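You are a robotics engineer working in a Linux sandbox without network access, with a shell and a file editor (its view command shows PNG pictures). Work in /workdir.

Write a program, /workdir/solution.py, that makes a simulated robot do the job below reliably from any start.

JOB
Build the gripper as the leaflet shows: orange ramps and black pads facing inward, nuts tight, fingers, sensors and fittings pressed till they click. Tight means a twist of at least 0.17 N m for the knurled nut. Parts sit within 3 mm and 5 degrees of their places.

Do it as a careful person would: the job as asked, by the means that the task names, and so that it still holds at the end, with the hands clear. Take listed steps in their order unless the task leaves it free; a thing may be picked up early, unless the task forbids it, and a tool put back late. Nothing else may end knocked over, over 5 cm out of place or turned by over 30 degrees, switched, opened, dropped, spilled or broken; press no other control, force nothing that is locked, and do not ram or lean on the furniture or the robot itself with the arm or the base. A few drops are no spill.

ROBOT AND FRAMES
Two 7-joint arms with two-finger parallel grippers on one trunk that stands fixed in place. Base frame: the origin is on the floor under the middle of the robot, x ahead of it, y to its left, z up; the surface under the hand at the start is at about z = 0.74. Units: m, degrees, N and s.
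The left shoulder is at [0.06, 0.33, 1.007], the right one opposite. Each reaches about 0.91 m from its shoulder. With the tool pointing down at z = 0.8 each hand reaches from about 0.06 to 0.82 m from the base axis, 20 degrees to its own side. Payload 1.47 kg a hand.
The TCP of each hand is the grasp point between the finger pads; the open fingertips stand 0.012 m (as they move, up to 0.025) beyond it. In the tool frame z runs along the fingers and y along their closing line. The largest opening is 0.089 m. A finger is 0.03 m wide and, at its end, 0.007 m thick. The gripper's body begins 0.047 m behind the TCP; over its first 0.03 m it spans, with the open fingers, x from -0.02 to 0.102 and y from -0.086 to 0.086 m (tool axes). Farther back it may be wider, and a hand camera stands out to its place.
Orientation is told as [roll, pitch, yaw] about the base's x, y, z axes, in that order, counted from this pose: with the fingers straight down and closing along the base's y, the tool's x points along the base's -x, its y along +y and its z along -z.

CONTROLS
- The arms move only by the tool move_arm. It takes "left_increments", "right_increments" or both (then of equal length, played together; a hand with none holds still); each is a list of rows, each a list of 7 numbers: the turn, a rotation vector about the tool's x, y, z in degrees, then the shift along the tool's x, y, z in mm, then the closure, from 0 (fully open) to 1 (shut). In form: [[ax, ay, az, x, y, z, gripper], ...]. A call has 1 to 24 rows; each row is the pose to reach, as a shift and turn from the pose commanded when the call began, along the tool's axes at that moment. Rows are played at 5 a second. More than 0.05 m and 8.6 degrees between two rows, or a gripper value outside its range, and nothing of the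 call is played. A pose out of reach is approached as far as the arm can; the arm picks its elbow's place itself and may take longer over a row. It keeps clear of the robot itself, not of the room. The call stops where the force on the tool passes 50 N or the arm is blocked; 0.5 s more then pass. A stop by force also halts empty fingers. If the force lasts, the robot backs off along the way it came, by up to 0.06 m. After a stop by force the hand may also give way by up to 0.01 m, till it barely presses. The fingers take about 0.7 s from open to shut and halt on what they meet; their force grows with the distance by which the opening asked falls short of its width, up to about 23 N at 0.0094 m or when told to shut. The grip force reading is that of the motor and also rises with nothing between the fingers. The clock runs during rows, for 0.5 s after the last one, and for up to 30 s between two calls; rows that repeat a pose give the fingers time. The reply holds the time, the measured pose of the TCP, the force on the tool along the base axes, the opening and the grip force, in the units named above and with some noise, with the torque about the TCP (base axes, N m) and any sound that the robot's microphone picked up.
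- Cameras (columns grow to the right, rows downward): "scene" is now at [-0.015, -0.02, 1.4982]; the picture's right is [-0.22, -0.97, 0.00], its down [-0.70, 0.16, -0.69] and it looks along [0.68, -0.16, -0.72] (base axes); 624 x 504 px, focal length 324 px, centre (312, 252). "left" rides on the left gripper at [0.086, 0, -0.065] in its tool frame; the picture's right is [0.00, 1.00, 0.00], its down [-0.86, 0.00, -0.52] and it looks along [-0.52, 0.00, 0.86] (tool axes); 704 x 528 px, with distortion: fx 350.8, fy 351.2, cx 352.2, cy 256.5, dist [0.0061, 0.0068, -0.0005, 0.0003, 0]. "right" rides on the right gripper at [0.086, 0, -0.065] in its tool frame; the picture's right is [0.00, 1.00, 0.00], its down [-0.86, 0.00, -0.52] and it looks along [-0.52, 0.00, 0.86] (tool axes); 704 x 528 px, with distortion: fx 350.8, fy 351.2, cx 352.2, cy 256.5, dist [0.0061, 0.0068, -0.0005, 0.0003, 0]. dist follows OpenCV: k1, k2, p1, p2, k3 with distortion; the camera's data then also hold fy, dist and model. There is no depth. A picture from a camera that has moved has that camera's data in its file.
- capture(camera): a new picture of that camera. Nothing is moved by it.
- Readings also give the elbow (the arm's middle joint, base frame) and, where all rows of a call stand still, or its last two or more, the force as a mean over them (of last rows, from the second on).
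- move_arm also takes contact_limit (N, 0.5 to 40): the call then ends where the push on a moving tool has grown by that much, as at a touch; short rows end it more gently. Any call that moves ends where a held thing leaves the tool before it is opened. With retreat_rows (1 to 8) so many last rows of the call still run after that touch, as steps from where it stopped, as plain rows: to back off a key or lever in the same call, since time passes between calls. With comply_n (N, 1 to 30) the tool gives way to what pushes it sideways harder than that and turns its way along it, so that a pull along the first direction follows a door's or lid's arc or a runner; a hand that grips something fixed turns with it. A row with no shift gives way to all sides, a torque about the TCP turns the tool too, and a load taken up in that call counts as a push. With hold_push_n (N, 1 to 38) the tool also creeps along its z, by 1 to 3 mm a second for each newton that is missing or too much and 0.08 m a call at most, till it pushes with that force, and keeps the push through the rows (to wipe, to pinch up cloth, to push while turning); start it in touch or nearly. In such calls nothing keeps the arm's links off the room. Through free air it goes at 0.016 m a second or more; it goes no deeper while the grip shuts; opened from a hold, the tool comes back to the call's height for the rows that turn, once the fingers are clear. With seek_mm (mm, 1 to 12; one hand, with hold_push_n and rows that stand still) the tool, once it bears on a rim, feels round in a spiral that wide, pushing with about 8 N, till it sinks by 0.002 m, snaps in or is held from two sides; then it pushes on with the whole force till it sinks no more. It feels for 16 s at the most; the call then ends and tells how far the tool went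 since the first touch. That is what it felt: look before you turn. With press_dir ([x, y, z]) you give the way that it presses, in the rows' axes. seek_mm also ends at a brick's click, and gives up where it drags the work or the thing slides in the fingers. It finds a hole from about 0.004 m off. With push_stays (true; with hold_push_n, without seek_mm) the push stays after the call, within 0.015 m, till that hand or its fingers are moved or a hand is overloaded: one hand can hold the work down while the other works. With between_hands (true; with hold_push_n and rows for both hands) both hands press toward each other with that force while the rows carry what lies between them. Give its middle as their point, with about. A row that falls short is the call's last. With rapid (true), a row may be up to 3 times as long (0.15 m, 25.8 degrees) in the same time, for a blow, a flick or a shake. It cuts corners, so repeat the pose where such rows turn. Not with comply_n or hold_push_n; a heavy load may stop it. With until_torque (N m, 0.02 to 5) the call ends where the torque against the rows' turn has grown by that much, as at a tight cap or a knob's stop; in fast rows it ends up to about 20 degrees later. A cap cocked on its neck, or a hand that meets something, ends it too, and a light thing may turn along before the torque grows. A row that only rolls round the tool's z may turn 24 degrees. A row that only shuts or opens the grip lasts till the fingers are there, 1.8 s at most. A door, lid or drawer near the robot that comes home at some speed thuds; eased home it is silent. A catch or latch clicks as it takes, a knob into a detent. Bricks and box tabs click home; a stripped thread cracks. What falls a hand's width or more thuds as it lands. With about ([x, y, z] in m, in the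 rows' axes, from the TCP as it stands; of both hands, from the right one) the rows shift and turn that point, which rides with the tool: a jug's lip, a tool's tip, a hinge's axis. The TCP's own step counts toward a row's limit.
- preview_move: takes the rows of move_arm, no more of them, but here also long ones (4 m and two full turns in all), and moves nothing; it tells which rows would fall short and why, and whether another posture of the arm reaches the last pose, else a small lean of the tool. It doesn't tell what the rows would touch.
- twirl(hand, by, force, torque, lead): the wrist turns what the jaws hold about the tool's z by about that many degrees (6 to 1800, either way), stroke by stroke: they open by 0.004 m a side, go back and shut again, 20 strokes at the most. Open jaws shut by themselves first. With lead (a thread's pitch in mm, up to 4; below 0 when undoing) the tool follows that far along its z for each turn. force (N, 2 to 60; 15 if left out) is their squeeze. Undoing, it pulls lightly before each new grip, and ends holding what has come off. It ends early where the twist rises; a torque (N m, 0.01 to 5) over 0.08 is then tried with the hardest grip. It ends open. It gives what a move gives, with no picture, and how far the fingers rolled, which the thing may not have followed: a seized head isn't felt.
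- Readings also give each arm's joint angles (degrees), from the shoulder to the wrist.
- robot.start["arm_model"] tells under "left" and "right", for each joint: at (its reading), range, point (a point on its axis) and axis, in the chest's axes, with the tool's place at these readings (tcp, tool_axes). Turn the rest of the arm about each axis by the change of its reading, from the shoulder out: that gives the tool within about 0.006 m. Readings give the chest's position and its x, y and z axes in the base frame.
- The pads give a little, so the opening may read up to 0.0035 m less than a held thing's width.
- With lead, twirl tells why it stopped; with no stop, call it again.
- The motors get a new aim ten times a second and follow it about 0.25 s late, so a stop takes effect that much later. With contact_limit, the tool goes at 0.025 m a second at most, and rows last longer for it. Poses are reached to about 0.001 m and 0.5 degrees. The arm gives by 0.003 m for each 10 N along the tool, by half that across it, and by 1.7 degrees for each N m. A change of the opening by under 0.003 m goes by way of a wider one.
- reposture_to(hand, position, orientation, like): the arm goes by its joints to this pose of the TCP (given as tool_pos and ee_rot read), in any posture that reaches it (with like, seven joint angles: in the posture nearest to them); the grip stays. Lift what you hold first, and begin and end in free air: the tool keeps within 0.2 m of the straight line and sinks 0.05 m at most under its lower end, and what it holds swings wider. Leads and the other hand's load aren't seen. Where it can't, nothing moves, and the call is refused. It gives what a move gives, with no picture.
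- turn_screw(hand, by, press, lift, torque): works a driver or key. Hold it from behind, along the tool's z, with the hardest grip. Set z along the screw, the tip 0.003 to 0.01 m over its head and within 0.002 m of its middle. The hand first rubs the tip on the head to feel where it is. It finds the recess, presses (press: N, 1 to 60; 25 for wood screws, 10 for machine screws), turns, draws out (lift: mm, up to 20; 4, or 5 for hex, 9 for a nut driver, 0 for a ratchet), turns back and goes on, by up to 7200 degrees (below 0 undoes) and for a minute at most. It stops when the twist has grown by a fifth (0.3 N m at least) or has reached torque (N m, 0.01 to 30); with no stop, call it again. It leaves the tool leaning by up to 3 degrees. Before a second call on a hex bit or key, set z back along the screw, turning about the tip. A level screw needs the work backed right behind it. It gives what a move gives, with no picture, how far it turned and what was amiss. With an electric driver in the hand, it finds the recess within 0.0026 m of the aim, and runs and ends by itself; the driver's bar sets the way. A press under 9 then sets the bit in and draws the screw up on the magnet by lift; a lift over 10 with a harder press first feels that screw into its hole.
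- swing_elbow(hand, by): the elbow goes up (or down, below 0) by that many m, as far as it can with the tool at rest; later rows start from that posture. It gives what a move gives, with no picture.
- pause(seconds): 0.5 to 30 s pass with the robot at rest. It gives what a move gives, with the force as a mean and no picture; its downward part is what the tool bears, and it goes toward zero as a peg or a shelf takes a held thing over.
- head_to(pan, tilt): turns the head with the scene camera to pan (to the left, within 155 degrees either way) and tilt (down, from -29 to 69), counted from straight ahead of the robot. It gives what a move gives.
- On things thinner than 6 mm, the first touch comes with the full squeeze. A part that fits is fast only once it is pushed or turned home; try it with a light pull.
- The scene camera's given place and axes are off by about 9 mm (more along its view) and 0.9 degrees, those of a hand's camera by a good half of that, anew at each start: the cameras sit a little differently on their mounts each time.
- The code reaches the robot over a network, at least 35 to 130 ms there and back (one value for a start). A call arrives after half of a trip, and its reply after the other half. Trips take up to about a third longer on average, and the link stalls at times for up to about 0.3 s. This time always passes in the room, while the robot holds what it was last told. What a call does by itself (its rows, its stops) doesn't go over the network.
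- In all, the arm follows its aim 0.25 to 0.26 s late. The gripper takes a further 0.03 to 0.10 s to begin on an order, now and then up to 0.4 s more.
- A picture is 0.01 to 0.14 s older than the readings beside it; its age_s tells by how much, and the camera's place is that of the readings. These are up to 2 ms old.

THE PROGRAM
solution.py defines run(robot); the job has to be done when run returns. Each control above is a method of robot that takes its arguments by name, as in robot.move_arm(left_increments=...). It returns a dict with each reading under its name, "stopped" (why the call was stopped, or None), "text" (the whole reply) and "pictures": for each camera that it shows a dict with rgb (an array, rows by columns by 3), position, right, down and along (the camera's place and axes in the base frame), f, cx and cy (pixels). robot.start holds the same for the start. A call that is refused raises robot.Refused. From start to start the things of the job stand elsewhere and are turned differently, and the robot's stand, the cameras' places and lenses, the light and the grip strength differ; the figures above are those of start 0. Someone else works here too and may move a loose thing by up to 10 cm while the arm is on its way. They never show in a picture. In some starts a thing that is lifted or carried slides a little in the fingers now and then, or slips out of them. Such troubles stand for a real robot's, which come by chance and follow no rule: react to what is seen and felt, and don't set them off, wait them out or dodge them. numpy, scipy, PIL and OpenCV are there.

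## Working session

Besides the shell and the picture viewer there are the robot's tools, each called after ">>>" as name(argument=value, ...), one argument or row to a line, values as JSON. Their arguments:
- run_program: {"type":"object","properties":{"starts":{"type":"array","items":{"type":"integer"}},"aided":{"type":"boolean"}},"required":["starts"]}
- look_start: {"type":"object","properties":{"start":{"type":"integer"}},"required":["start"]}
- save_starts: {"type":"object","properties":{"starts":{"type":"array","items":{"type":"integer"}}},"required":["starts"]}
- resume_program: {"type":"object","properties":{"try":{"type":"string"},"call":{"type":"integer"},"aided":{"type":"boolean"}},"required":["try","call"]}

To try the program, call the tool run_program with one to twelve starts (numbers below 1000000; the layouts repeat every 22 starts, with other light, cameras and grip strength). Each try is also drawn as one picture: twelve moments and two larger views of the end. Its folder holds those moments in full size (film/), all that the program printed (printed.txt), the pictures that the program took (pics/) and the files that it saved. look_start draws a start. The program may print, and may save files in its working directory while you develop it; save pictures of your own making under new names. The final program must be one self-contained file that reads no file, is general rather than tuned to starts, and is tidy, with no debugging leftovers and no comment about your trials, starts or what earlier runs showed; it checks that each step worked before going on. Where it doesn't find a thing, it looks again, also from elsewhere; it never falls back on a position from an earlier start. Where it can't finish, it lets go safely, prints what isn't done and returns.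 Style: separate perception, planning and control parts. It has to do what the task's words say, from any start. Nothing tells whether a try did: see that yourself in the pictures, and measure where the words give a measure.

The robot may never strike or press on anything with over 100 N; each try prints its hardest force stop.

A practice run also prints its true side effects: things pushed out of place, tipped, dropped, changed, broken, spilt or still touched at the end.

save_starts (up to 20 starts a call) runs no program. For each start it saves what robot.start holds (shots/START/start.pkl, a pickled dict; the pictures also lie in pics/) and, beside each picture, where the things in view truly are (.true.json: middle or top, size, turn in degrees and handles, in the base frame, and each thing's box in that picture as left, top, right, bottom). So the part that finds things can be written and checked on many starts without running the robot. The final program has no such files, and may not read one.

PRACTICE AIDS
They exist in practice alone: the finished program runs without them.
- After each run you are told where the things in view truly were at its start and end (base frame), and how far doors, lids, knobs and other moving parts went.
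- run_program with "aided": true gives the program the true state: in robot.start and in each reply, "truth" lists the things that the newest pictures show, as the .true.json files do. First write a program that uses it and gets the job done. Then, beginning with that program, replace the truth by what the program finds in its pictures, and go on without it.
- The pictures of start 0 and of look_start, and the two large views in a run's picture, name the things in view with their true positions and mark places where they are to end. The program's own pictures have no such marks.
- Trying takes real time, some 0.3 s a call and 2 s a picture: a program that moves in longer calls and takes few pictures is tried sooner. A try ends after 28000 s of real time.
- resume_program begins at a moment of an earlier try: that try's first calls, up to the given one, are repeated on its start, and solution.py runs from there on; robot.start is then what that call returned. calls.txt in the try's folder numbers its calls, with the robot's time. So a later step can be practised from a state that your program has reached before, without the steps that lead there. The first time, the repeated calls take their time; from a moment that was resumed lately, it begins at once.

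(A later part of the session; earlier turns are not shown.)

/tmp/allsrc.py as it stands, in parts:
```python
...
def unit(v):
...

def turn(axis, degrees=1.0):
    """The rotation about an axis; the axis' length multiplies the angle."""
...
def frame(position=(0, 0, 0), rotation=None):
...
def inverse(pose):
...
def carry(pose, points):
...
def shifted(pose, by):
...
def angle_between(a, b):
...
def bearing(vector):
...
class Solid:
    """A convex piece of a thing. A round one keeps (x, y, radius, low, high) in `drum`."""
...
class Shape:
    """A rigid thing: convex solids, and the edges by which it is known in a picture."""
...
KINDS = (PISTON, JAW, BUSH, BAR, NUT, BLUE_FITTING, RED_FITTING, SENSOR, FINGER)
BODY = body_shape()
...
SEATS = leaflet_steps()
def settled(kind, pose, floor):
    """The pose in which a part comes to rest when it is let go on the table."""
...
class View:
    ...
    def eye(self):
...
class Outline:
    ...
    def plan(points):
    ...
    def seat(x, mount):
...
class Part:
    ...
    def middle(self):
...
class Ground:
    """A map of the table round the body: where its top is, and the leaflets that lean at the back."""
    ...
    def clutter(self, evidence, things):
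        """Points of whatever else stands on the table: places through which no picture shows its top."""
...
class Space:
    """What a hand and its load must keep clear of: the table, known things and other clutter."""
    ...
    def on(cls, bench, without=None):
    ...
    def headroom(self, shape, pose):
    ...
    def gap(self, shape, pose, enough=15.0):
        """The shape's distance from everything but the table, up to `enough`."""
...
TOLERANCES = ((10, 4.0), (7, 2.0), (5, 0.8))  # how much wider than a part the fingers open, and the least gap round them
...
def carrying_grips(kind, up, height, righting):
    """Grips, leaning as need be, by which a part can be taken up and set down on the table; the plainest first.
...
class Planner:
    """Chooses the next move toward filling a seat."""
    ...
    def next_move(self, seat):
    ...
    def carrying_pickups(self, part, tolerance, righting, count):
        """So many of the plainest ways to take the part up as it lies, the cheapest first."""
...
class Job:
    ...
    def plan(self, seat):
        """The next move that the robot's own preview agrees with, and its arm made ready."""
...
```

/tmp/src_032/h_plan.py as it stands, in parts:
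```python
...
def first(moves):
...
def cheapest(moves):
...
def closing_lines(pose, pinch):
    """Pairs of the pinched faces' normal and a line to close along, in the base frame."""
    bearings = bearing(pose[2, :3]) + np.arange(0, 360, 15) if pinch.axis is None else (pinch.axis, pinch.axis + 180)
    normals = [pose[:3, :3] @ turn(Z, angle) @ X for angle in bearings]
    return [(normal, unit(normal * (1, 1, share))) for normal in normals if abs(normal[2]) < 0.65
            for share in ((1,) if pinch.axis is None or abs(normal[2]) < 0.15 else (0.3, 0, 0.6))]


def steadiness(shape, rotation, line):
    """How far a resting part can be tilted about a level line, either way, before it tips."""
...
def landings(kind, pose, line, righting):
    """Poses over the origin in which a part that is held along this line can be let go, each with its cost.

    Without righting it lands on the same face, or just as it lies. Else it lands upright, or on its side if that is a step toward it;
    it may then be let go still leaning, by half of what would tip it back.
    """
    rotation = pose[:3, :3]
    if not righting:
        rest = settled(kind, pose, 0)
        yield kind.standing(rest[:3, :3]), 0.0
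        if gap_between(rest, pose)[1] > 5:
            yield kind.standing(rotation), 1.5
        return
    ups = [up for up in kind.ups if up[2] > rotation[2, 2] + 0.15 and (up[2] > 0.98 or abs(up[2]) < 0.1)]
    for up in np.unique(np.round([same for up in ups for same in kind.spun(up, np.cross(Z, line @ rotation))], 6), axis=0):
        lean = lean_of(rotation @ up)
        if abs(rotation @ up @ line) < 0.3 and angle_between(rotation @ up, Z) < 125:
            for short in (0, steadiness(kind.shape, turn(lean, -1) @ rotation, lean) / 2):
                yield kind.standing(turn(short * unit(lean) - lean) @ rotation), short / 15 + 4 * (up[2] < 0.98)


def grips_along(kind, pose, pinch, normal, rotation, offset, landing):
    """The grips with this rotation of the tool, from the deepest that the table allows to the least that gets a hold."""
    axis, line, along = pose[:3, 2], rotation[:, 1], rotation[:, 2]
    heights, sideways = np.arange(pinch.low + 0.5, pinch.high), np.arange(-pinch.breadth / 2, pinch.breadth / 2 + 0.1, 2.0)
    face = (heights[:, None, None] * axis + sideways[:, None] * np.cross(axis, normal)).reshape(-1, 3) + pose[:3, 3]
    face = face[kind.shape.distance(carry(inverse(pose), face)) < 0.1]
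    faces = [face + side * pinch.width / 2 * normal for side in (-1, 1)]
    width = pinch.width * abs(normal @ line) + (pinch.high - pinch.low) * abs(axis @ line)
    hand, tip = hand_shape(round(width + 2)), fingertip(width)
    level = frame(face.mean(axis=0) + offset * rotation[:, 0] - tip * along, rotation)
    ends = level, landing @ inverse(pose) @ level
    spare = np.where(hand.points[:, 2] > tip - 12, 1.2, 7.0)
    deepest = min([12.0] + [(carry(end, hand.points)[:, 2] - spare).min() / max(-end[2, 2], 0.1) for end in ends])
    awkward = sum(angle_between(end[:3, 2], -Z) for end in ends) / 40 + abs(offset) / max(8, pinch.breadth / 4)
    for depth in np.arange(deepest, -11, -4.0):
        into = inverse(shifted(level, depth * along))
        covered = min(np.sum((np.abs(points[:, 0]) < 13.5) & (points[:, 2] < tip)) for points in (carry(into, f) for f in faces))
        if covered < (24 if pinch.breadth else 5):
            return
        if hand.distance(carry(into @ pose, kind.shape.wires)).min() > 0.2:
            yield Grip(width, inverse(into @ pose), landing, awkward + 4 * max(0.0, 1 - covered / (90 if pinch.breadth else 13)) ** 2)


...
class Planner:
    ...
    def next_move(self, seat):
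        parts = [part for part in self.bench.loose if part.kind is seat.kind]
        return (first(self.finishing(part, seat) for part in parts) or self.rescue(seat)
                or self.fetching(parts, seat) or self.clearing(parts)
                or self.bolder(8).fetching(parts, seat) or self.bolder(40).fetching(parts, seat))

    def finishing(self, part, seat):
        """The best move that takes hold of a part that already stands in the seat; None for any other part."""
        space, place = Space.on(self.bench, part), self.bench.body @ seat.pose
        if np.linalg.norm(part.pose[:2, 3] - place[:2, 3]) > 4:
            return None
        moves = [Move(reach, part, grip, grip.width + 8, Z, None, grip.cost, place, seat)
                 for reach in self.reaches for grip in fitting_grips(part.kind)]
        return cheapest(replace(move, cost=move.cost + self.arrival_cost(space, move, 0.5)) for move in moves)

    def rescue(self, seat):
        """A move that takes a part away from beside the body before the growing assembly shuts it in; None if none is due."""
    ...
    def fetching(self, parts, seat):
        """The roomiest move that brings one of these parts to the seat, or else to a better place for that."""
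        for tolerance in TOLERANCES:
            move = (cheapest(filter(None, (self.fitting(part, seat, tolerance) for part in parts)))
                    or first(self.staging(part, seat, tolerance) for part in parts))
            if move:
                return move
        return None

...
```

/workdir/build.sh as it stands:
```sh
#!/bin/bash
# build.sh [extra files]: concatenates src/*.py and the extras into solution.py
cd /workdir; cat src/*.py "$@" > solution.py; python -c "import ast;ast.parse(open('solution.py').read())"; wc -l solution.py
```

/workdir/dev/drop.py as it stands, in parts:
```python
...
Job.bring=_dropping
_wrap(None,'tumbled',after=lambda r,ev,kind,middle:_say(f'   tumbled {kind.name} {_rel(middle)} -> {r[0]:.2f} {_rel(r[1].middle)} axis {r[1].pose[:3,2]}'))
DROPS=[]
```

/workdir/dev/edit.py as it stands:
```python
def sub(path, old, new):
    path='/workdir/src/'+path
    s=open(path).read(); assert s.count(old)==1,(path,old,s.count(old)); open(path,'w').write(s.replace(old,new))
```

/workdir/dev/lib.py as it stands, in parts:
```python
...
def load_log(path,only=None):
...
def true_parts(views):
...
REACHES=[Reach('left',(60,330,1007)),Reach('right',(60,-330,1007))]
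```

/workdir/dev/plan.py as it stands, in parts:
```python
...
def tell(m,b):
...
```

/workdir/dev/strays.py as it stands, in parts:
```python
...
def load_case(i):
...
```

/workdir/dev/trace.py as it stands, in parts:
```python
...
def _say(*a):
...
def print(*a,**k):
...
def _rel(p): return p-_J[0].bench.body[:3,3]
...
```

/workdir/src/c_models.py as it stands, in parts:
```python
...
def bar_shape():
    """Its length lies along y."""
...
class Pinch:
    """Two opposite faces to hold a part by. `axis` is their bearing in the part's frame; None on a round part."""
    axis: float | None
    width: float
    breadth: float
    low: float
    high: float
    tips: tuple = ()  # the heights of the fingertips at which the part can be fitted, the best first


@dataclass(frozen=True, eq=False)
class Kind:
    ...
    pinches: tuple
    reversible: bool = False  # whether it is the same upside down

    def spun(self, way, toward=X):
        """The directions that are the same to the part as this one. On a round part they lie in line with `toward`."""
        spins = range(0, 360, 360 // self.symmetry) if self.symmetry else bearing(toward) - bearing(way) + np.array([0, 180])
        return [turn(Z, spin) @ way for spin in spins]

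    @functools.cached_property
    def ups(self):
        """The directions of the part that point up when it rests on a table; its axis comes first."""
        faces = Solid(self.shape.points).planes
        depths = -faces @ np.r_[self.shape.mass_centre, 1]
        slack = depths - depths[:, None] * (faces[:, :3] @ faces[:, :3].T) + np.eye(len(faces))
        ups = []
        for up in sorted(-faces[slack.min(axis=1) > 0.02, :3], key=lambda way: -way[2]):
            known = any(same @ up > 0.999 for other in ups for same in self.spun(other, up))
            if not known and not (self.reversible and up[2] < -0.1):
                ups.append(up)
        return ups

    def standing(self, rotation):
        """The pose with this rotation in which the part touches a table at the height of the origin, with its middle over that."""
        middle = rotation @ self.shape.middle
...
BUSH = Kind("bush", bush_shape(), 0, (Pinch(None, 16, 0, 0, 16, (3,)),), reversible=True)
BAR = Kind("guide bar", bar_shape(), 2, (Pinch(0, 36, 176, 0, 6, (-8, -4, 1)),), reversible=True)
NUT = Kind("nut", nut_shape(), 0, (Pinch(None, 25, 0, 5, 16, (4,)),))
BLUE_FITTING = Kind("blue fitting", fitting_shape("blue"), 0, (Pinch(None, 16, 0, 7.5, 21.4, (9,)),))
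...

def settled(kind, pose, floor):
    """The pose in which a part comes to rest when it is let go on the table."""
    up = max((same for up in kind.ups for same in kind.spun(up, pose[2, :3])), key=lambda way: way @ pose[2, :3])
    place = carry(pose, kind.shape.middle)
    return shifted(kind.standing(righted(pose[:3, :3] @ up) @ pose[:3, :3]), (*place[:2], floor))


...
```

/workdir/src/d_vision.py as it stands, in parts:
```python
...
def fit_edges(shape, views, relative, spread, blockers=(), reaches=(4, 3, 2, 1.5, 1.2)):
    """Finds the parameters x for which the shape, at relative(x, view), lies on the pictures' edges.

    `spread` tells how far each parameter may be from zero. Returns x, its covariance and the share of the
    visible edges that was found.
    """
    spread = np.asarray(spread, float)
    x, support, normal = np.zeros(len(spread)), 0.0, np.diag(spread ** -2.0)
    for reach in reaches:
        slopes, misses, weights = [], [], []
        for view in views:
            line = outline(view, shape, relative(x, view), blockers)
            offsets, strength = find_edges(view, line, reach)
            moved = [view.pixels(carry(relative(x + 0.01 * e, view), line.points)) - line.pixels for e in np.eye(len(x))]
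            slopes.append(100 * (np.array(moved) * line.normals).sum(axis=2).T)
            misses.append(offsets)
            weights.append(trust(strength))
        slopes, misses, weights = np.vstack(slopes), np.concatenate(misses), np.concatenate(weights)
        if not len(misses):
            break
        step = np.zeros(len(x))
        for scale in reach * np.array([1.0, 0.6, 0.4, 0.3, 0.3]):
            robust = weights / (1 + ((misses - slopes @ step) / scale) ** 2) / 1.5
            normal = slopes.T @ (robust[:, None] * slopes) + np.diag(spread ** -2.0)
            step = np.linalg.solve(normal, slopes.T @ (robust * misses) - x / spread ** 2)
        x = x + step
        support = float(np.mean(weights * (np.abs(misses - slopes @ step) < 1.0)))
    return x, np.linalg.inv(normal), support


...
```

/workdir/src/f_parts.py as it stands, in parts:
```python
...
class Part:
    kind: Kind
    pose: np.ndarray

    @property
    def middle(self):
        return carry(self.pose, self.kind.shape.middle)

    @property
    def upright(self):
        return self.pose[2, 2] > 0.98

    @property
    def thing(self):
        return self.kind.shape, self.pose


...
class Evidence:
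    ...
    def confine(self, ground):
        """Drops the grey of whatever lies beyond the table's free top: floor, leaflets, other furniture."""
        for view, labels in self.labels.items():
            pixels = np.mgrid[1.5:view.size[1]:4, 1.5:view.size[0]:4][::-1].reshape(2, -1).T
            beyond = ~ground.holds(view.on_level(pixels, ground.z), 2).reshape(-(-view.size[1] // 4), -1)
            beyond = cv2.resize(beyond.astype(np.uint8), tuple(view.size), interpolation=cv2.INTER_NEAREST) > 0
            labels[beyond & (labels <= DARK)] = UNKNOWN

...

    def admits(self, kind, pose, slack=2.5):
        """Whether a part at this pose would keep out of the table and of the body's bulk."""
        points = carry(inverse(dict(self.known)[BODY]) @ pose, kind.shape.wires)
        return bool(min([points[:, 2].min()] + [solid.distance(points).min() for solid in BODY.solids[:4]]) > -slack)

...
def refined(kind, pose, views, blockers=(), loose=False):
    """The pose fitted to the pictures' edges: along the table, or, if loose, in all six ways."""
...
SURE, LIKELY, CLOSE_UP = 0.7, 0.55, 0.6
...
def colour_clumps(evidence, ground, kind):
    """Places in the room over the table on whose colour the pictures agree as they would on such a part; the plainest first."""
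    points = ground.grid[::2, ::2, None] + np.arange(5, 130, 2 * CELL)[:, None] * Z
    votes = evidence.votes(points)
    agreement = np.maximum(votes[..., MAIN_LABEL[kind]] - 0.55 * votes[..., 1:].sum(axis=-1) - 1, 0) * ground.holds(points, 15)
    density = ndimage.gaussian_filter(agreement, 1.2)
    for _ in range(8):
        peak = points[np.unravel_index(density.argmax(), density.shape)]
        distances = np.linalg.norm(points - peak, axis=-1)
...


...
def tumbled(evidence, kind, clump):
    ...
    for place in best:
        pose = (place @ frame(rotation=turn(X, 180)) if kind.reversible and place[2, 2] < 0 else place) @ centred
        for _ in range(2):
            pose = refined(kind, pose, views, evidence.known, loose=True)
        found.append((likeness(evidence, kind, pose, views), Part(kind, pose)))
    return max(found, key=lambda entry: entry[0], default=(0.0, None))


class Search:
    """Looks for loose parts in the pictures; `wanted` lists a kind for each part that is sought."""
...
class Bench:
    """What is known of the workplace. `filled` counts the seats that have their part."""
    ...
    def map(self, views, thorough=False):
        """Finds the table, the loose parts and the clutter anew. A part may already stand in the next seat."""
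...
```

```bash
cd /workdir && python - <<'EOF'
exec(open('dev/edit.py').read())
sub('d_vision.py','    for reach in reaches:\n        slopes','    for reach in reaches if views else ():\n        slopes')
sub('f_parts.py','    for _ in range(8):\n        peak','    for _ in range(12):\n        peak')
sub('f_parts.py','''            pose = refined(kind, pose, views, evidence.known, loose=True)
        found.append(''','''            pose = refined(kind, pose, views, evidence.known, loose=True)
        resting = settled(kind, pose, evidence.body[2, 3])
        if np.abs(carry(pose - resting, kind.shape.points)).max() < 2:
            pose = resting
        found.append(''')
sub('f_parts.py','''    def admits(self''','''    @property
    def body(self):
        return dict(self.known)[BODY]

    def admits(self''')
sub('f_parts.py','inverse(dict(self.known)[BODY]) @ pose','inverse(self.body) @ pose')
EOF
cat > dev/det.py <<'EOF'
# det.py RUN ...: the first survey of each run, against the truth
import time
exec(open('/workdir/dev/lib.py').read())
_o=Search.offer
def offer(self,score,part,enough=SURE):
    if part is not None: part.score=score
    return _o(self,score,part,enough)
Search.offer=offer
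for run in sys.argv[1:]:
    m=re.search(r'MAP (\d+) views \(to #(\d+)\)',open(f'/workdir/runs/{run}/trace.txt').read());n,last=int(m[1]),int(m[2])
    views,mounts,body=load_log(f'/workdir/runs/{run}/log.pkl',range(last-n+1,last+1));vs=[v for v in views if v];T=true_parts(vs);t=time.time()
    b=Bench(body);b.map(vs);out=[]
    for p in b.loose:
        d=min([np.linalg.norm(p.middle-carry(P,k.shape.middle)) for k,P,_ in T if k is p.kind]+[999])
        if p.score<.78 or d>1.6: out.append(f'{p.kind.name} {p.score:.2f} d{d:.1f}')
    print(run,f'{time.time()-t:.0f}s missing',[k.name for k in b.missing],out,flush=True)
EOF
(python dev/det.py $(cd runs; ls -d 031_*) 027_start0 > /tmp/a.txt 2>&1 &) ; python dev/det.py $(cd runs; ls -d 029_* | grep -v 11) 032_start4 032_start5 032_start7 032_start21 > /tmp/b.txt 2>&1; sleep 30; cat /tmp/a.txt /tmp/b.txt
```

```text
031_start11 10s missing [] ['finger 0.77 d0.7']
031_start12 10s missing [] []
031_start13 10s missing [] []
031_start14 9s missing [] ['piston 0.77 d0.5']
031_start15 8s missing [] []
031_start16 10s missing [] []
031_start17 10s missing [] []
031_start18 9s missing [] ['piston 0.76 d0.5']
031_start19 8s missing [] ['finger 0.76 d0.5']
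031_start20 8s missing [] []
027_start0 9s missing [] ['piston 0.74 d0.3']
029_start1 10s missing [] []
029_start10 9s missing [] []
029_start2 9s missing [] []
029_start3 10s missing [] ['finger 0.77 d0.8']
029_start6 9s missing [] []
029_start8 9s missing [] []
029_start9 9s missing [] ['piston 0.72 d0.5', 'finger 0.74 d0.6']
032_start4 9s missing [] []
032_start5 8s missing [] ['finger 0.77 d0.4', 'nut 0.78 d0.7']
032_start7 8s missing [] ['piston 0.78 d0.7', 'sensor 0.76 d0.6']
032_start21 9s missing ['sensor'] []
```

```bash
cd /workdir && cat dev/plan.py && cat > /tmp/t3.py <<'EOF'
__name__='x'
exec(open('/workdir/dev/strays.py').read())
for i in map(int,sys.argv[1:]):
    vs,b,tr=load_case(i);b.map(vs,thorough=True);G=b.ground
    pickle.dump((b.body,b.filled,[(KINDS.index(p.kind),p.pose) for p in b.loose],{k:v for k,v in vars(G).items() if k!='leaflets'},[l.points for l in G.leaflets],b.clutter),open(f'/workdir/dev/stray_{i}.pkl','wb'))
    print(i,[k.name for k in b.missing],flush=True)
EOF
(python /tmp/t3.py 0 1 2 3 8 > /tmp/a.txt 2>&1 &) ; python /tmp/t3.py 4 5 6 7 9 10 > /tmp/b.txt 2>&1; sleep 70; cat /tmp/a.txt /tmp/b.txt
```

```text
import time
exec(open('/workdir/dev/lib.py').read())
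def tell(m,b):
    y,l=yaw_and_lean(m.grasp[:3,:3]);g=m.goal@m.grip.tool
    return f"u{inverse(m.grip.tool)[0,3]:.0f} gap{Space.on(b,m.part).gap(hand_shape(round(m.opening)),m.grasp):.1f} {'LR'[m.reach.sign>0]} {m.part.kind.name[:6]}{(m.part.middle-b.body[:3,3])[:2].round().astype(int).tolist()} w{m.grip.width:.0f}+{m.opening-m.grip.width:.0f} lean{np.linalg.norm(l):.0f} st{m.reach.stretch(m.grasp):.0f}/{m.reach.stretch(m.arrival):.0f} roll{m.reach.roll(m.grasp):.0f}/{m.reach.roll(g):.0f} c{m.cost:.1f}"+('' if min(m.way_in[2],m.way_out[2])>.999 else f' way{m.way_in}{m.way_out}')+('' if m.seat else f' ->{(m.goal[:2,3]-b.body[:2,3]).round()} lean{angle_between(g[:3,2],-Z):.0f}')
def simulate(b,verbose=False):
    P=Planner(b,REACHES);n=0
    for seat in SEATS:
        for i in range(7):
            t=time.time();m=P.next_move(seat)
            if m is None: print('  NO MOVE',seat.name,[(p.middle-b.body[:3,3]).round() for p in b.loose if p.kind is seat.kind],f'{time.time()-t:.0f}s');b.filled+=1;break
            sp=Space.on(b,m.part);h=[(hand_shape(round(m.grip.width)),np.eye(4)),(m.part.kind.shape,inverse(m.grip.tool))]
            r=route(m.reach,sp,h,shifted(m.grasp,HOVER*m.way_out),m.arrival)
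            if verbose or time.time()-t>4 or m.opening-m.grip.width<9 or r is None or min(m.way_in[2],m.way_out[2])<.999 or m.cost>11 or m.part.kind is not seat.kind: print('  ',seat.name,':',tell(m,b),f'{time.time()-t:.0f}s','NO ROUTE' if r is None else '')
            n+=1
            if m.seat: b.loose.remove(m.part);b.filled+=1;break
            m.part.pose=settled(m.part.kind,m.goal,b.ground.z)
    return n
if __name__=='__main__':
  for n in sys.argv[1:]:
    b=load_bench(n);print(n,b.body[:2,3].round());t=time.time();print(' moves',simulate(b,os.environ.get('V')),f'{time.time()-t:.0f}s')
0 []
1 []
2 []
3 []
8 []
4 []
5 []
6 []
7 []
9 []
10 []
```

```bash
cd /workdir && cat > dev/strayplan.py <<'EOF'
exec(open('/workdir/dev/plan.py').read().split('def simulate')[0])
def load_stray(i):
    B,filled,parts,g,lf,cl=pickle.load(open(f'/workdir/dev/stray_{i}.pkl','rb'))
    G=Ground.__new__(Ground);vars(G).update(g);G.leaflets=[Shape([Solid(p)],outlined=[]) for p in lf]
    return Bench(B,G,cl,[Part(KINDS[k],p) for k,p in parts],filled)
if __name__=='__main__':
  for i in map(int,sys.argv[1:]):
    b=load_stray(i);P=Planner(b,REACHES);seat=SEATS[b.filled];part=max(b.loose,key=lambda p:p.middle[2]);print(i,seat.name,(part.middle-b.body[:3,3]).round(),'gap',round(Space.on(b,part).gap(*part.thing),1))
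    for k in range(6):
        t=time.time();m=P.next_move(seat)
        print('   ',m and tell(m,b),m and m.seat and m.seat.name,f'{time.time()-t:.0f}s',flush=True)
        if m is None or m.seat: break
        m.part.pose=settled(m.part.kind,m.goal,b.ground.z)
EOF
python dev/strayplan.py 0 1 2 3 4 5 6 7 8 9 10
```

```text
0 left jaw [-2. 28. 74.] gap -0.4
    u-5 gap7.6 L jaw[-2, 28] w14+10 lean12 st586/362 roll-7/53 c1.5 ->[-143.  160.] lean14 None 31s
    u0 gap15.0 L jaw[-140, 160] w12+10 lean0 st425/621 roll54/-33 c3.6 left jaw 7s
1 right jaw [ -0. -46.  69.] gap -0.3
    u4 gap8.3 R jaw[0, -46] w20+10 lean30 st496/570 roll-52/-54 c4.8 ->[-154.  183.] lean36 None 6s
    u0 gap15.0 R jaw[-150, 180] w12+10 lean0 st555/558 roll-69/-43 c3.1 right jaw 1s
2 left jaw [-23.  48.  64.] gap -0.5
    u-6 gap9.8 R bush[48, 90] w16+10 lean0 st608/524 roll3/-9 c1.8 ->[-70. 130.] lean0 None 522s
Still running in the background as job /tmp/bash_jobs.1000/794b9a7ac3dd (pid 7614).
```

```bash
cd /workdir && kill -- -$(cat /tmp/bash_jobs.1000/794b9a7ac3dd/pid); cat > /tmp/t4.py <<'EOF'
__name__='x'
exec(open('/workdir/dev/strayplan.py').read())
b=load_stray(int(sys.argv[1]));P=Planner(b,REACHES);seat=SEATS[b.filled];part=max(b.loose,key=lambda p:p.middle[2])
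print(inverse(b.body)@part.pose,[u.round(2) for u in part.kind.ups]);sp=Space.on(b,part)
near=b.clutter[np.linalg.norm((b.clutter-part.middle)[:,:2],axis=1)<60]-part.middle;print(len(near),near[:,2].max(initial=-99))
for righting in (True,False):
    t=time.time();gs=carrying_grips(part.kind,tuple(part.pose[2,:3].round(2)),round(sp.headroom(*part.thing)),righting);print(righting,len(gs),time.time()-t)
    for tol in TOLERANCES:
        t=time.time();pk=P.carrying_pickups(part,tol,righting,60);print('  ',tol,len(pk),f'{time.time()-t:.0f}s',flush=True)
EOF
timeout 500 python /tmp/t4.py 2
```

```text
[[ -0.85  -0.46   0.27 -25.18]
 [  0.3    0.01   0.96  29.33]
 [ -0.44   0.89   0.13  62.53]
 [  0.     0.     0.     1.  ]] [array([-0., -0.,  1.]), array([-0.82, -0.  ,  0.57]), array([1., 0., 0.]), array([-0.,  1., -0.]), array([ 0., -1.,  0.]), array([-1.,  0., -0.]), array([ 0.92, -0.  , -0.39]), array([-0.81,  0.  , -0.58]), array([ 0., -0., -1.])]
0 -99.0
True 0 1.730273962020874
   (10, 4.0) 0 0s
   (7, 2.0) 0 0s
   (5, 0.8) 0 0s
False 0 0.5937414169311523
   (10, 4.0) 0 0s
   (7, 2.0) 0 0s
   (5, 0.8) 0 0s
```

```bash
cd /workdir && python - <<'EOF'
exec(open('dev/edit.py').read())
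sub('c_models.py','''    tips: tuple = ()  # the heights of the fingertips at which the part can be fitted, the best first
''','''    tips: tuple = ()  # the heights of the fingertips at which the part can be fitted, the best first
    place: np.ndarray = field(default_factory=frame)  # the frame that these measures count in, if not the part's own
''')
sub('c_models.py','''BAR = Kind("guide bar", bar_shape(), 2, (Pinch(0, 36, 176, 0, 6, (-8, -4, 1)),), reversible=True)''',
'''BAR = Kind("guide bar", bar_shape(), 2, (Pinch(0, 36, 176, 0, 6, (-8, -4, 1)),
                                         Pinch(0, 6, 176, -18, 18, place=frame(3 * Z, turn(Y, 90)))), reversible=True)''')
sub('c_models.py','''        faces = Solid(self.shape.points).planes
        depths = -faces @ np.r_[self.shape.mass_centre, 1]
        slack = depths - depths[:, None] * (faces[:, :3] @ faces[:, :3].T) + np.eye(len(faces))
        ups = []
        for up in sorted(-faces[slack.min(axis=1) > 0.02, :3], key=lambda way: -way[2]):''','''        normals, depths = self.faces
        slack = depths - depths[:, None] * (normals @ normals.T) + np.eye(len(normals))
        ups = []
        for up in sorted(-normals[slack.min(axis=1) > 0.02], key=lambda way: -way[2]):''')
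sub('c_models.py','''    @functools.cached_property
    def ups(self):''','''    @functools.cached_property
    def faces(self):
        """The normals of the convex hull's faces, and their distances from the centre of mass."""
        planes = Solid(self.shape.points).planes
        return planes[:, :3], -planes @ np.r_[self.shape.mass_centre, 1]

    @functools.cached_property
    def ups(self):''')
sub('c_models.py','''    """The pose in which a part comes to rest when it is let go on the table."""
    up = max((same for up in kind.ups for same in kind.spun(up, pose[2, :3])), key=lambda way: way @ pose[2, :3])
''','''    """The pose in which a part comes to rest when it is let go on the table: it falls toward the face under its weight."""
    normals, depths = kind.faces
    under = normals[(normals @ pose[2, :3] / depths).argmin()]
    ups = [side * same for up in kind.ups for same in kind.spun(up, pose[2, :3]) for side in ((1, -1) if kind.reversible else (1,))]
    up = min(ups, key=lambda way: way @ (under - 0.1 * pose[2, :3]))
    if kind.reversible and up[2] < -0.1:
        return settled(kind, flipped(kind, pose), floor)
''')
sub('c_models.py','''def settled(''','''def flipped(kind, pose):
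    return pose @ frame(kind.shape.middle, turn(X, 180)) @ frame(-kind.shape.middle)


def settled(''')
sub('f_parts.py','''        pose = (place @ frame(rotation=turn(X, 180)) if kind.reversible and place[2, 2] < 0 else place) @ centred
''','''        pose = flipped(kind, place @ centred) if kind.reversible and place[2, 2] < 0 else place @ centred
''')
sub('h_plan.py','''    bearings = bearing(pose[2, :3]) + np.arange(0, 360, 15) if pinch.axis is None else (pinch.axis, pinch.axis + 180)
    normals = [pose[:3, :3] @ turn(Z, angle) @ X for angle in bearings]''','''    bearings = bearing(pose[2, :3]) + np.arange(0, 360, 15) if pinch.axis is None else (pinch.axis, pinch.axis + 180)
    normals = [(pose @ pinch.place)[:3, :3] @ turn(Z, angle) @ X for angle in bearings]''')
sub('h_plan.py','else (0.3, 0, 0.6))]','else (0.3, 0, 0.6, 1))]')
sub('h_plan.py','''    axis, line, along = pose[:3, 2], rotation[:, 1], rotation[:, 2]
''','''    (axis, origin), line, along = (pose @ pinch.place)[:3, 2:].T, rotation[:, 1], rotation[:, 2]
''')
sub('h_plan.py','.reshape(-1, 3) + pose[:3, 3]\n','.reshape(-1, 3) + origin\n')
sub('h_plan.py','''        if abs(rotation @ up @ line) < 0.3 and angle_between(rotation @ up, Z) < 125:
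            for short in (0, steadiness(kind.shape, turn(lean, -1) @ rotation, lean) / 2):
                yield kind.standing(turn(short * unit(lean) - lean) @ rotation), short / 15 + 4 * (up[2] < 0.98)
''','''        shares = (0, 0.5) if abs(rotation @ up @ line) < 0.3 else (0.7,) if kind is BAR else ()
        for share in shares if angle_between(rotation @ up, Z) < 125 else ():
            short = share * steadiness(kind.shape, turn(lean, -1) @ rotation, lean)
            yield kind.standing(turn(short * unit(lean) - lean) @ rotation), short / 15 + 4 * (up[2] < 0.98)
''')
sub('h_plan.py','it may then be let go still leaning, by half of what would tip it back.','it may then be let go still leaning, by a share of what would tip it back, and has to if a finger comes to lie under it.')
sub('h_plan.py','''        parts = [part for part in self.bench.loose if part.kind is seat.kind]
        return (first(self.finishing(part, seat) for part in parts) or self.rescue(seat)
''','''        parts, place = [part for part in self.bench.loose if part.kind is seat.kind], self.bench.body @ seat.pose
        standing = [part for part in parts if np.linalg.norm(part.pose[:2, 3] - place[:2, 3]) < 4 and part.pose[2, 2] > 0.96]
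        return (first(self.finishing(part, seat) for part in standing) or self.rescue(seat)
''')
sub('h_plan.py','''        """The best move that takes hold of a part that already stands in the seat; None for any other part."""
        space, place = Space.on(self.bench, part), self.bench.body @ seat.pose
        if np.linalg.norm(part.pose[:2, 3] - place[:2, 3]) > 4:
            return None
''','''        """The best move that takes hold of this part as it stands in the seat; None if something is in the way there."""
        space, place = Space.on(self.bench, part), self.bench.body @ seat.pose
        others = Space(space.floor, [other.thing for other in self.bench.loose if other is not part])
        if min(others.gap(part.kind.shape, shifted(place, height * Z)) for height in range(0, 50, 10)) < 1:
            return None
''')
sub('h_plan.py','''        for tolerance in TOLERANCES:
            move = (cheapest(''','''        parts = [part for part in parts if self.finishing(part, seat)]
        for tolerance in TOLERANCES:
            move = (cheapest(''')
EOF
sed -n '/^class Planner/,/def pickups/p' src/h_plan.py; timeout 550 python dev/strayplan.py 2 3 4 5 6 7 8 9 10
```

```text
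class Planner:
    """Chooses the next move toward filling a seat."""

    def __init__(self, bench, reaches, failures=()):
        self.bench, self.reaches, self.failures = bench, reaches, list(failures)

    def avoid(self, reach, pose, strikes=1):
        """Notes a tool pose at which something went wrong. Two strikes rule it out."""
        self.failures += [(reach, pose)] * strikes

    def strain(self, reach, pose):
        gaps = [gap_between(pose, failed) for other, failed in self.failures if other is reach]
        strikes = sum(distance < 8 and angle < 25 for distance, angle in gaps)
        return reach.strain(pose) + 4 * strikes if strikes < 2 else np.inf

    def before(self, seat):
        """A planner for the time when this seat is the next."""
        filled = SEATS.index(seat)
        loose = [part for part in self.bench.loose if any(part.kind is other.kind for other in SEATS[filled:])]
        return Planner(replace(self.bench, filled=filled, loose=loose), self.reaches, self.failures)

    def bolder(self, by):
        """A planner that takes the clutter to be so much lower than mapped: pictures only tell how high it may be."""
        return Planner(replace(self.bench, clutter=self.bench.clutter - by * Z), self.reaches, self.failures)

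    def next_move(self, seat):
        parts, place = [part for part in self.bench.loose if part.kind is seat.kind], self.bench.body @ seat.pose
        standing = [part for part in parts if np.linalg.norm(part.pose[:2, 3] - place[:2, 3]) < 4 and part.pose[2, 2] > 0.96]
        return (first(self.finishing(part, seat) for part in standing) or self.rescue(seat)
                or self.fetching(parts, seat) or self.clearing(parts)
                or self.bolder(8).fetching(parts, seat) or self.bolder(40).fetching(parts, seat))

    def finishing(self, part, seat):
        """The best move that takes hold of this part as it stands in the seat; None if something is in the way there."""
        space, place = Space.on(self.bench, part), self.bench.body @ seat.pose
        others = Space(space.floor, [other.thing for other in self.bench.loose if other is not part])
        if min(others.gap(part.kind.shape, shifted(place, height * Z)) for height in range(0, 50, 10)) < 1:
            return None
        moves = [Move(reach, part, grip, grip.width + 8, Z, None, grip.cost, place, seat)
                 for reach in self.reaches for grip in fitting_grips(part.kind)]
        return cheapest(replace(move, cost=move.cost + self.arrival_cost(space, move, 0.5)) for move in moves)

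    def rescue(self, seat):
        """A move that takes a part away from beside the body before the growing assembly shuts it in; None if none is due."""
        for part in self.bench.loose:
            last = [other for other in SEATS if other.kind is part.kind][-1]
            if last is not seat and BODY.distance(carry(inverse(self.bench.body), part.middle)) < 60:
                later = self.before(last).difficulty(part)
                if later > 8 and self.difficulty(part) < later + 1:
                    move = first(self.staging(part, last, tolerance) for tolerance in TOLERANCES)
                    if move:
                        return move
        return None

    def difficulty(self, part, righting=False):
        """What it costs to take the part up at all."""
        for rank, tolerance in enumerate(TOLERANCES):
            for pickup in self.carrying_pickups(part, tolerance, righting, 12)[:1]:
                return 6 * rank + pickup.cost
        return np.inf

    def fetching(self, parts, seat):
        """The roomiest move that brings one of these parts to the seat, or else to a better place for that."""
        parts = [part for part in parts if self.finishing(part, seat)]
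        for tolerance in TOLERANCES:
            move = (cheapest(filter(None, (self.fitting(part, seat, tolerance) for part in parts)))
                    or first(self.staging(part, seat, tolerance) for part in parts))
            if move:
                return move
        return None

    def clearing(self, parts):
        """A move that takes away a neighbour of one of these parts."""
        neighbours = [other for other in self.bench.loose if other not in parts and
                      any(other.kind.shape.distance(carry(inverse(other.pose), part.middle)) < 50 for part in parts)]
        return first(self.staging(other, None, tolerance) for tolerance in TOLERANCES for other in neighbours)

    def pickups(self, space, part, grip, tolerance):
2 left jaw [-23.  48.  64.] gap -0.5
    u-15 gap5.8 R jaw[-23, 48] w12+10 lean36 st544/385 roll-3/86 c6.6 ->[-70. 127.] lean57 None 13s
    u0 gap15.0 R jaw[-70, 130] w12+10 lean0 st516/544 roll-25/134 c3.9 left jaw 3s
3 right jaw [ -2. -30.  74.] gap -0.3
    u-5 gap9.1 R jaw[-2, -30] w16+10 lean7 st494/452 roll-25/28 c1.0 ->[-73. 129.] lean19 None 8s
    u0 gap15.0 R jaw[-70, 130] w12+10 lean0 st515/524 roll36/-52 c2.4 right jaw 2s
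4 left nut [-4. 61. 82.] gap -0.3
    u-0 gap5.1 L nut[-4, 61] w25+10 lean0 st576/403 roll-41/4 c2.0 ->[-160.  120.] lean1 None 19s
    u0 gap15.0 L nut[-160, 120] w25+10 lean0 st404/576 roll4/5 c1.8 left nut 2s
5 guide bar [-32.  -8.  62.] gap -0.2
    u0 gap8.6 L guide [-32, -8] w6+10 lean23 st535/425 roll-22/26 c5.7 ->[-152.  118.] lean34 None 4s
    u0 gap15.0 R guide [-150, 120] w36+10 lean0 st477/553 roll-66/-44 c5.8 guide bar 1s
6 blue fitting [-45.  39.  57.] gap 0.2
    u-0 gap7.9 R blue f[-45, 39] w16+10 lean0 st547/541 roll49/-5 c1.9 ->[-110.  120.] lean0 None 7s
    u0 gap15.0 R blue f[-110, 120] w16+10 lean0 st540/543 roll-5/53 c2.2 blue fitting 2s
7 right finger [ -5. -42. 103.] gap 0.2
    u12 gap11.7 L finger[-5, -42] w18+10 lean11 st581/357 roll-33/-28 c2.2 way[0. 0. 1.][-0.1   0.17  0.98] ->[-156.  109.] lean11 None 7s
    u-32 gap15.0 R finger[-160, 120] w18+10 lean25 st578/416 roll-27/-56 c2.3 ->[-160.  119.] lean62 None 1s
    u0 gap15.0 R finger[-160, 120] w22+10 lean0 st503/561 roll-32/-43 c2.3 right finger 0s
8 piston [ 4. 12. 68.] gap -0.9
    u0 gap5.2 R piston[4, 12] w22+10 lean4 st538/549 roll-18/1 c3.3 piston 3s
9 left bush [-38.  55.  57.] gap -3.3
    u0 gap15.0 R bush[-59, -248] w16+10 lean0 st437/611 roll-2/-19 c3.5 left bush 3s
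10 right bush [  4. -63.  60.] gap 0.3
    u6 gap2.6 R bush[4, -63] w16+7 lean0 st527/479 roll-43/-3 c3.6 ->[-170.  150.] lean0 None 9s
    u0 gap15.0 R bush[-170, 150] w16+10 lean0 st483/528 roll-3/-36 c2.8 right bush 1s
```

```bash
cd /workdir && (timeout 560 python dev/lying.py 3 > /tmp/a.txt 2>&1 &) ; timeout 560 python dev/plan.py 0 1 2 3 4 5 > /tmp/b.txt 2>&1; sleep 45; cat /tmp/a.txt /tmp/b.txt
```

```text
piston 1 126 [630. -90.] [-93. 102.  11.] 9s  lean16/60+10 up0.9 | seat
piston 2 1 [680.  10.] [-112.   80.   10.] 15s  lean5/29+10 up-0.0 |  lean0/64+10 up0.9 | seat
piston 3 110 [630. -90.] [ 27. 155.  11.] 36s sensor lean10/10+7 up1.0 |  lean55/35+10 up-0.0 |  lean20/44+10 up0.9 | seat
jaw 1 8 [630. -90.] [-150.  161.   20.] 17s finger lean10/10+10 up1.0 |  lean35/20+10 up1.0 | seat
jaw 2 2 [630. -90.] [  36. -160.   17.] 5s  lean5/62+10 up0.9 | seat
jaw 3 5 [630. -40.] [ -60. -139.   10.] 4s  lean50/40+10 up1.0 | seat
jaw 4 111 [680.  10.] [  61. -135.   10.] 3s  lean5/76+10 up0.9 | seat
jaw 5 130 [630.  10.] [-109.  158.   17.] 8s  lean30/37+10 up0.9 | seat
jaw 6 131 [630. -40.] [83. 98. 15.] 11s  lean20/3+10 up-0.0 |  lean35/55+10 up1.0 | seat
jaw 7 112 [630. -90.] [-104.  -97.   12.] 11s  lean5/41+10 up0.0 |  lean50/40+10 up1.0 | seat
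jaw 8 110 [630. -90.] [82. 71. 18.] 36s sensor lean10/10+7 up1.0 |  lean10/10+10 up-1.0 |  lean25/65+10 up-0.0 |  lean20/70+10 up1.0 | seat
bush 1 2 [630. -90.] [ -17. -103.    8.] 6s NO MOVE
nut 1 113 [630.  10.] [ -56. -163.   11.] 8s  lean22/28+10 up1.0 | seat
nut 2 2 [630. -90.] [-101.   82.   12.] 3s  lean25/65+10 up1.0 | seat
nut 3 131 [630. -40.] [ 68. -36.   8.] 16s  lean0/0+10 up-1.0 |  lean20/60+10 up-0.2 |  lean18/63+10 up1.0 | seat
red fitting 1 6 [630.  10.] [-19. 143.   8.] 5s  lean30/60+10 up1.0 | seat
red fitting 2 124 [680.  10.] [ 77. 116.  13.] 17s  lean40/31+10 up-0.3 |  lean20/58+10 up1.0 | seat
sensor 1 124 [680.  10.] [ 45. 109.   7.] 6s  lean0/0+10 up0.0 |  lean30/60+10 up1.0 | seat
sensor 2 111 [680.  10.] [-68. -81.   6.] 2s  lean60/30+10 up1.0 | seat
sensor 3 110 [630. -90.] [-125.  -20.   14.] 10s  lean10/49+10 up-0.5 |  lean30/60+10 up1.0 | seat
finger 1 5 [630. -40.] [-129. -113.   12.] 2s  lean40/47+10 up1.0 | seat
finger 2 123 [630. -40.] [-103.  147.   11.] 2s  lean30/51+10 up1.0 | seat
finger 3 127 [680.  10.] [-21. 149.  11.] 1s  lean45/36+10 up1.0 | seat
finger 4 2 [630. -90.] [  90. -121.    9.] 5s  lean0/0+10 up-0.4 |  lean65/38+10 up1.0 | seat
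0 [630. -90.]
   piston : u18 gap1.1 R sensor[-37, -80] w12+5 lean0 st470/476 roll-35/49 c6.1 way[0. 0. 1.][-0.01 -0.2   0.98] ->[-110.   90.] lean0 23s 
   guide bar : u66 gap5.6 L guide [-176, 16] w36+7 lean10 st411/444 roll-23/91 c7.4 ->[-131.  171.] lean9 3s 
   right nut : u10 gap9.9 R nut[-78, 6] w25+10 lean10 st423/443 roll53/4 c3.2 ->[-150.  150.] lean10 6s 
   red fitting : u-3 gap15.0 R red fi[122, -66] w16+10 lean10 st593/454 roll22/10 c0.7 ->[-150.  150.] lean10 6s 
 moves 20 69s
1 [680.  10.]
   piston : u12 gap6.2 L piston[-63, 73] w22+10 lean0 st522/458 roll2/0 c3.8 way[0. 0. 1.][-0.09  0.95  0.29] ->[-120.  110.] lean0 8s 
   right jaw : u-4 gap15.0 L jaw[74, 116] w12+10 lean10 st602/423 roll25/15 c1.1 ->[-121.  108.] lean10 4s 
   right bush : u-1 gap10.6 L bush[30, 129] w16+10 lean10 st569/424 roll-23/4 c0.6 ->[-120.  110.] lean10 4s 
 moves 19 38s
2 [630. -90.]
   right jaw : u0 gap7.0 R jaw[67, 45] w12+10 lean0 st619/539 roll30/-47 c4.1 way[0. 0. 1.][ 0.2  -0.    0.98] 1s 
 moves 17 19s
3 [630.  10.]
   piston : u0 gap2.3 L guide [-104, -6] w36+7 lean0 st493/564 roll-30/3 c3.0 ->[-160. -170.] lean0 2s 
   piston : u0 gap15.0 R piston[-166, 95] w22+10 lean0 st517/593 roll-5/-6 c2.5 6s 
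   left jaw : u0 gap15.0 L jaw[-120, 157] w12+10 lean0 st404/571 roll120/-40 c3.9 5s 
   right jaw : u0 gap10.7 R jaw[40, -112] w12+10 lean0 st573/580 roll80/51 c4.8 5s 
   left bush : u0 gap15.0 R bush[69, -188] w16+10 lean0 st581/442 roll6/-25 c0.0 ->[ -90. -150.] lean0 7s 
   left bush : u0 gap15.0 L bush[-90, -150] w16+10 lean0 st596/555 roll2/-29 c2.8 6s 
   right bush : u-3 gap9.2 R bush[101, -24] w16+10 lean20 st596/399 roll-16/-45 c1.6 ->[ -90. -150.] lean20 7s 
   right bush : u0 gap12.2 R bush[-90, -150] w16+10 lean0 st440/562 roll-20/-27 c2.0 6s 
   guide bar : u0 gap15.0 L guide [-160, -170] w36+10 lean0 st563/588 roll3/-38 c5.4 5s 
   left nut : u2 gap10.0 R nut[-19, -102] w25+10 lean20 st470/390 roll-37/-78 c3.1 way[0. 0. 1.][-0.66 -0.69  0.29] ->[-160. -140.] lean20 11s 
   right nut : u-2 gap11.8 R nut[94, -79] w25+10 lean10 st593/380 roll14/-67 c0.7 ->[-160. -140.] lean10 5s 
   left sensor : u-2 gap10.5 L sensor[99, 18] w12+10 lean10 st620/498 roll-14/43 c1.7 ->[-160. -140.] lean10 4s 
 moves 22 88s
4 [630. -40.]
   right jaw : u-9 gap15.0 R jaw[132, -12] w12+10 lean20 st603/420 roll-7/40 c1.5 ->[-159.  118.] lean20 4s 
 moves 19 36s
5 [630. -40.]
 moves 16 24s
```

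```bash
cd /workdir && python - <<'EOF'
s=open('dev/drop.py').read()
s=s.replace("""lambda r,ev,kind,middle:_say(f'   tumbled {kind.name} {_rel(middle)} -> {r[0]:.2f} {_rel(r[1].middle)} axis {r[1].pose[:3,2]}'))""","""lambda r,ev,kind,clump:_say(f'   tumbled {kind.name} {_rel(clump.mean(0))} -> {r[0]:.2f}',r[1] and f'{_rel(r[1].middle)} axis {r[1].pose[:3,2]}'))""")
open('dev/drop.py','w').write(s)
EOF
./build.sh dev/trace.py dev/drop.py
```

```text
2400 solution.py
```

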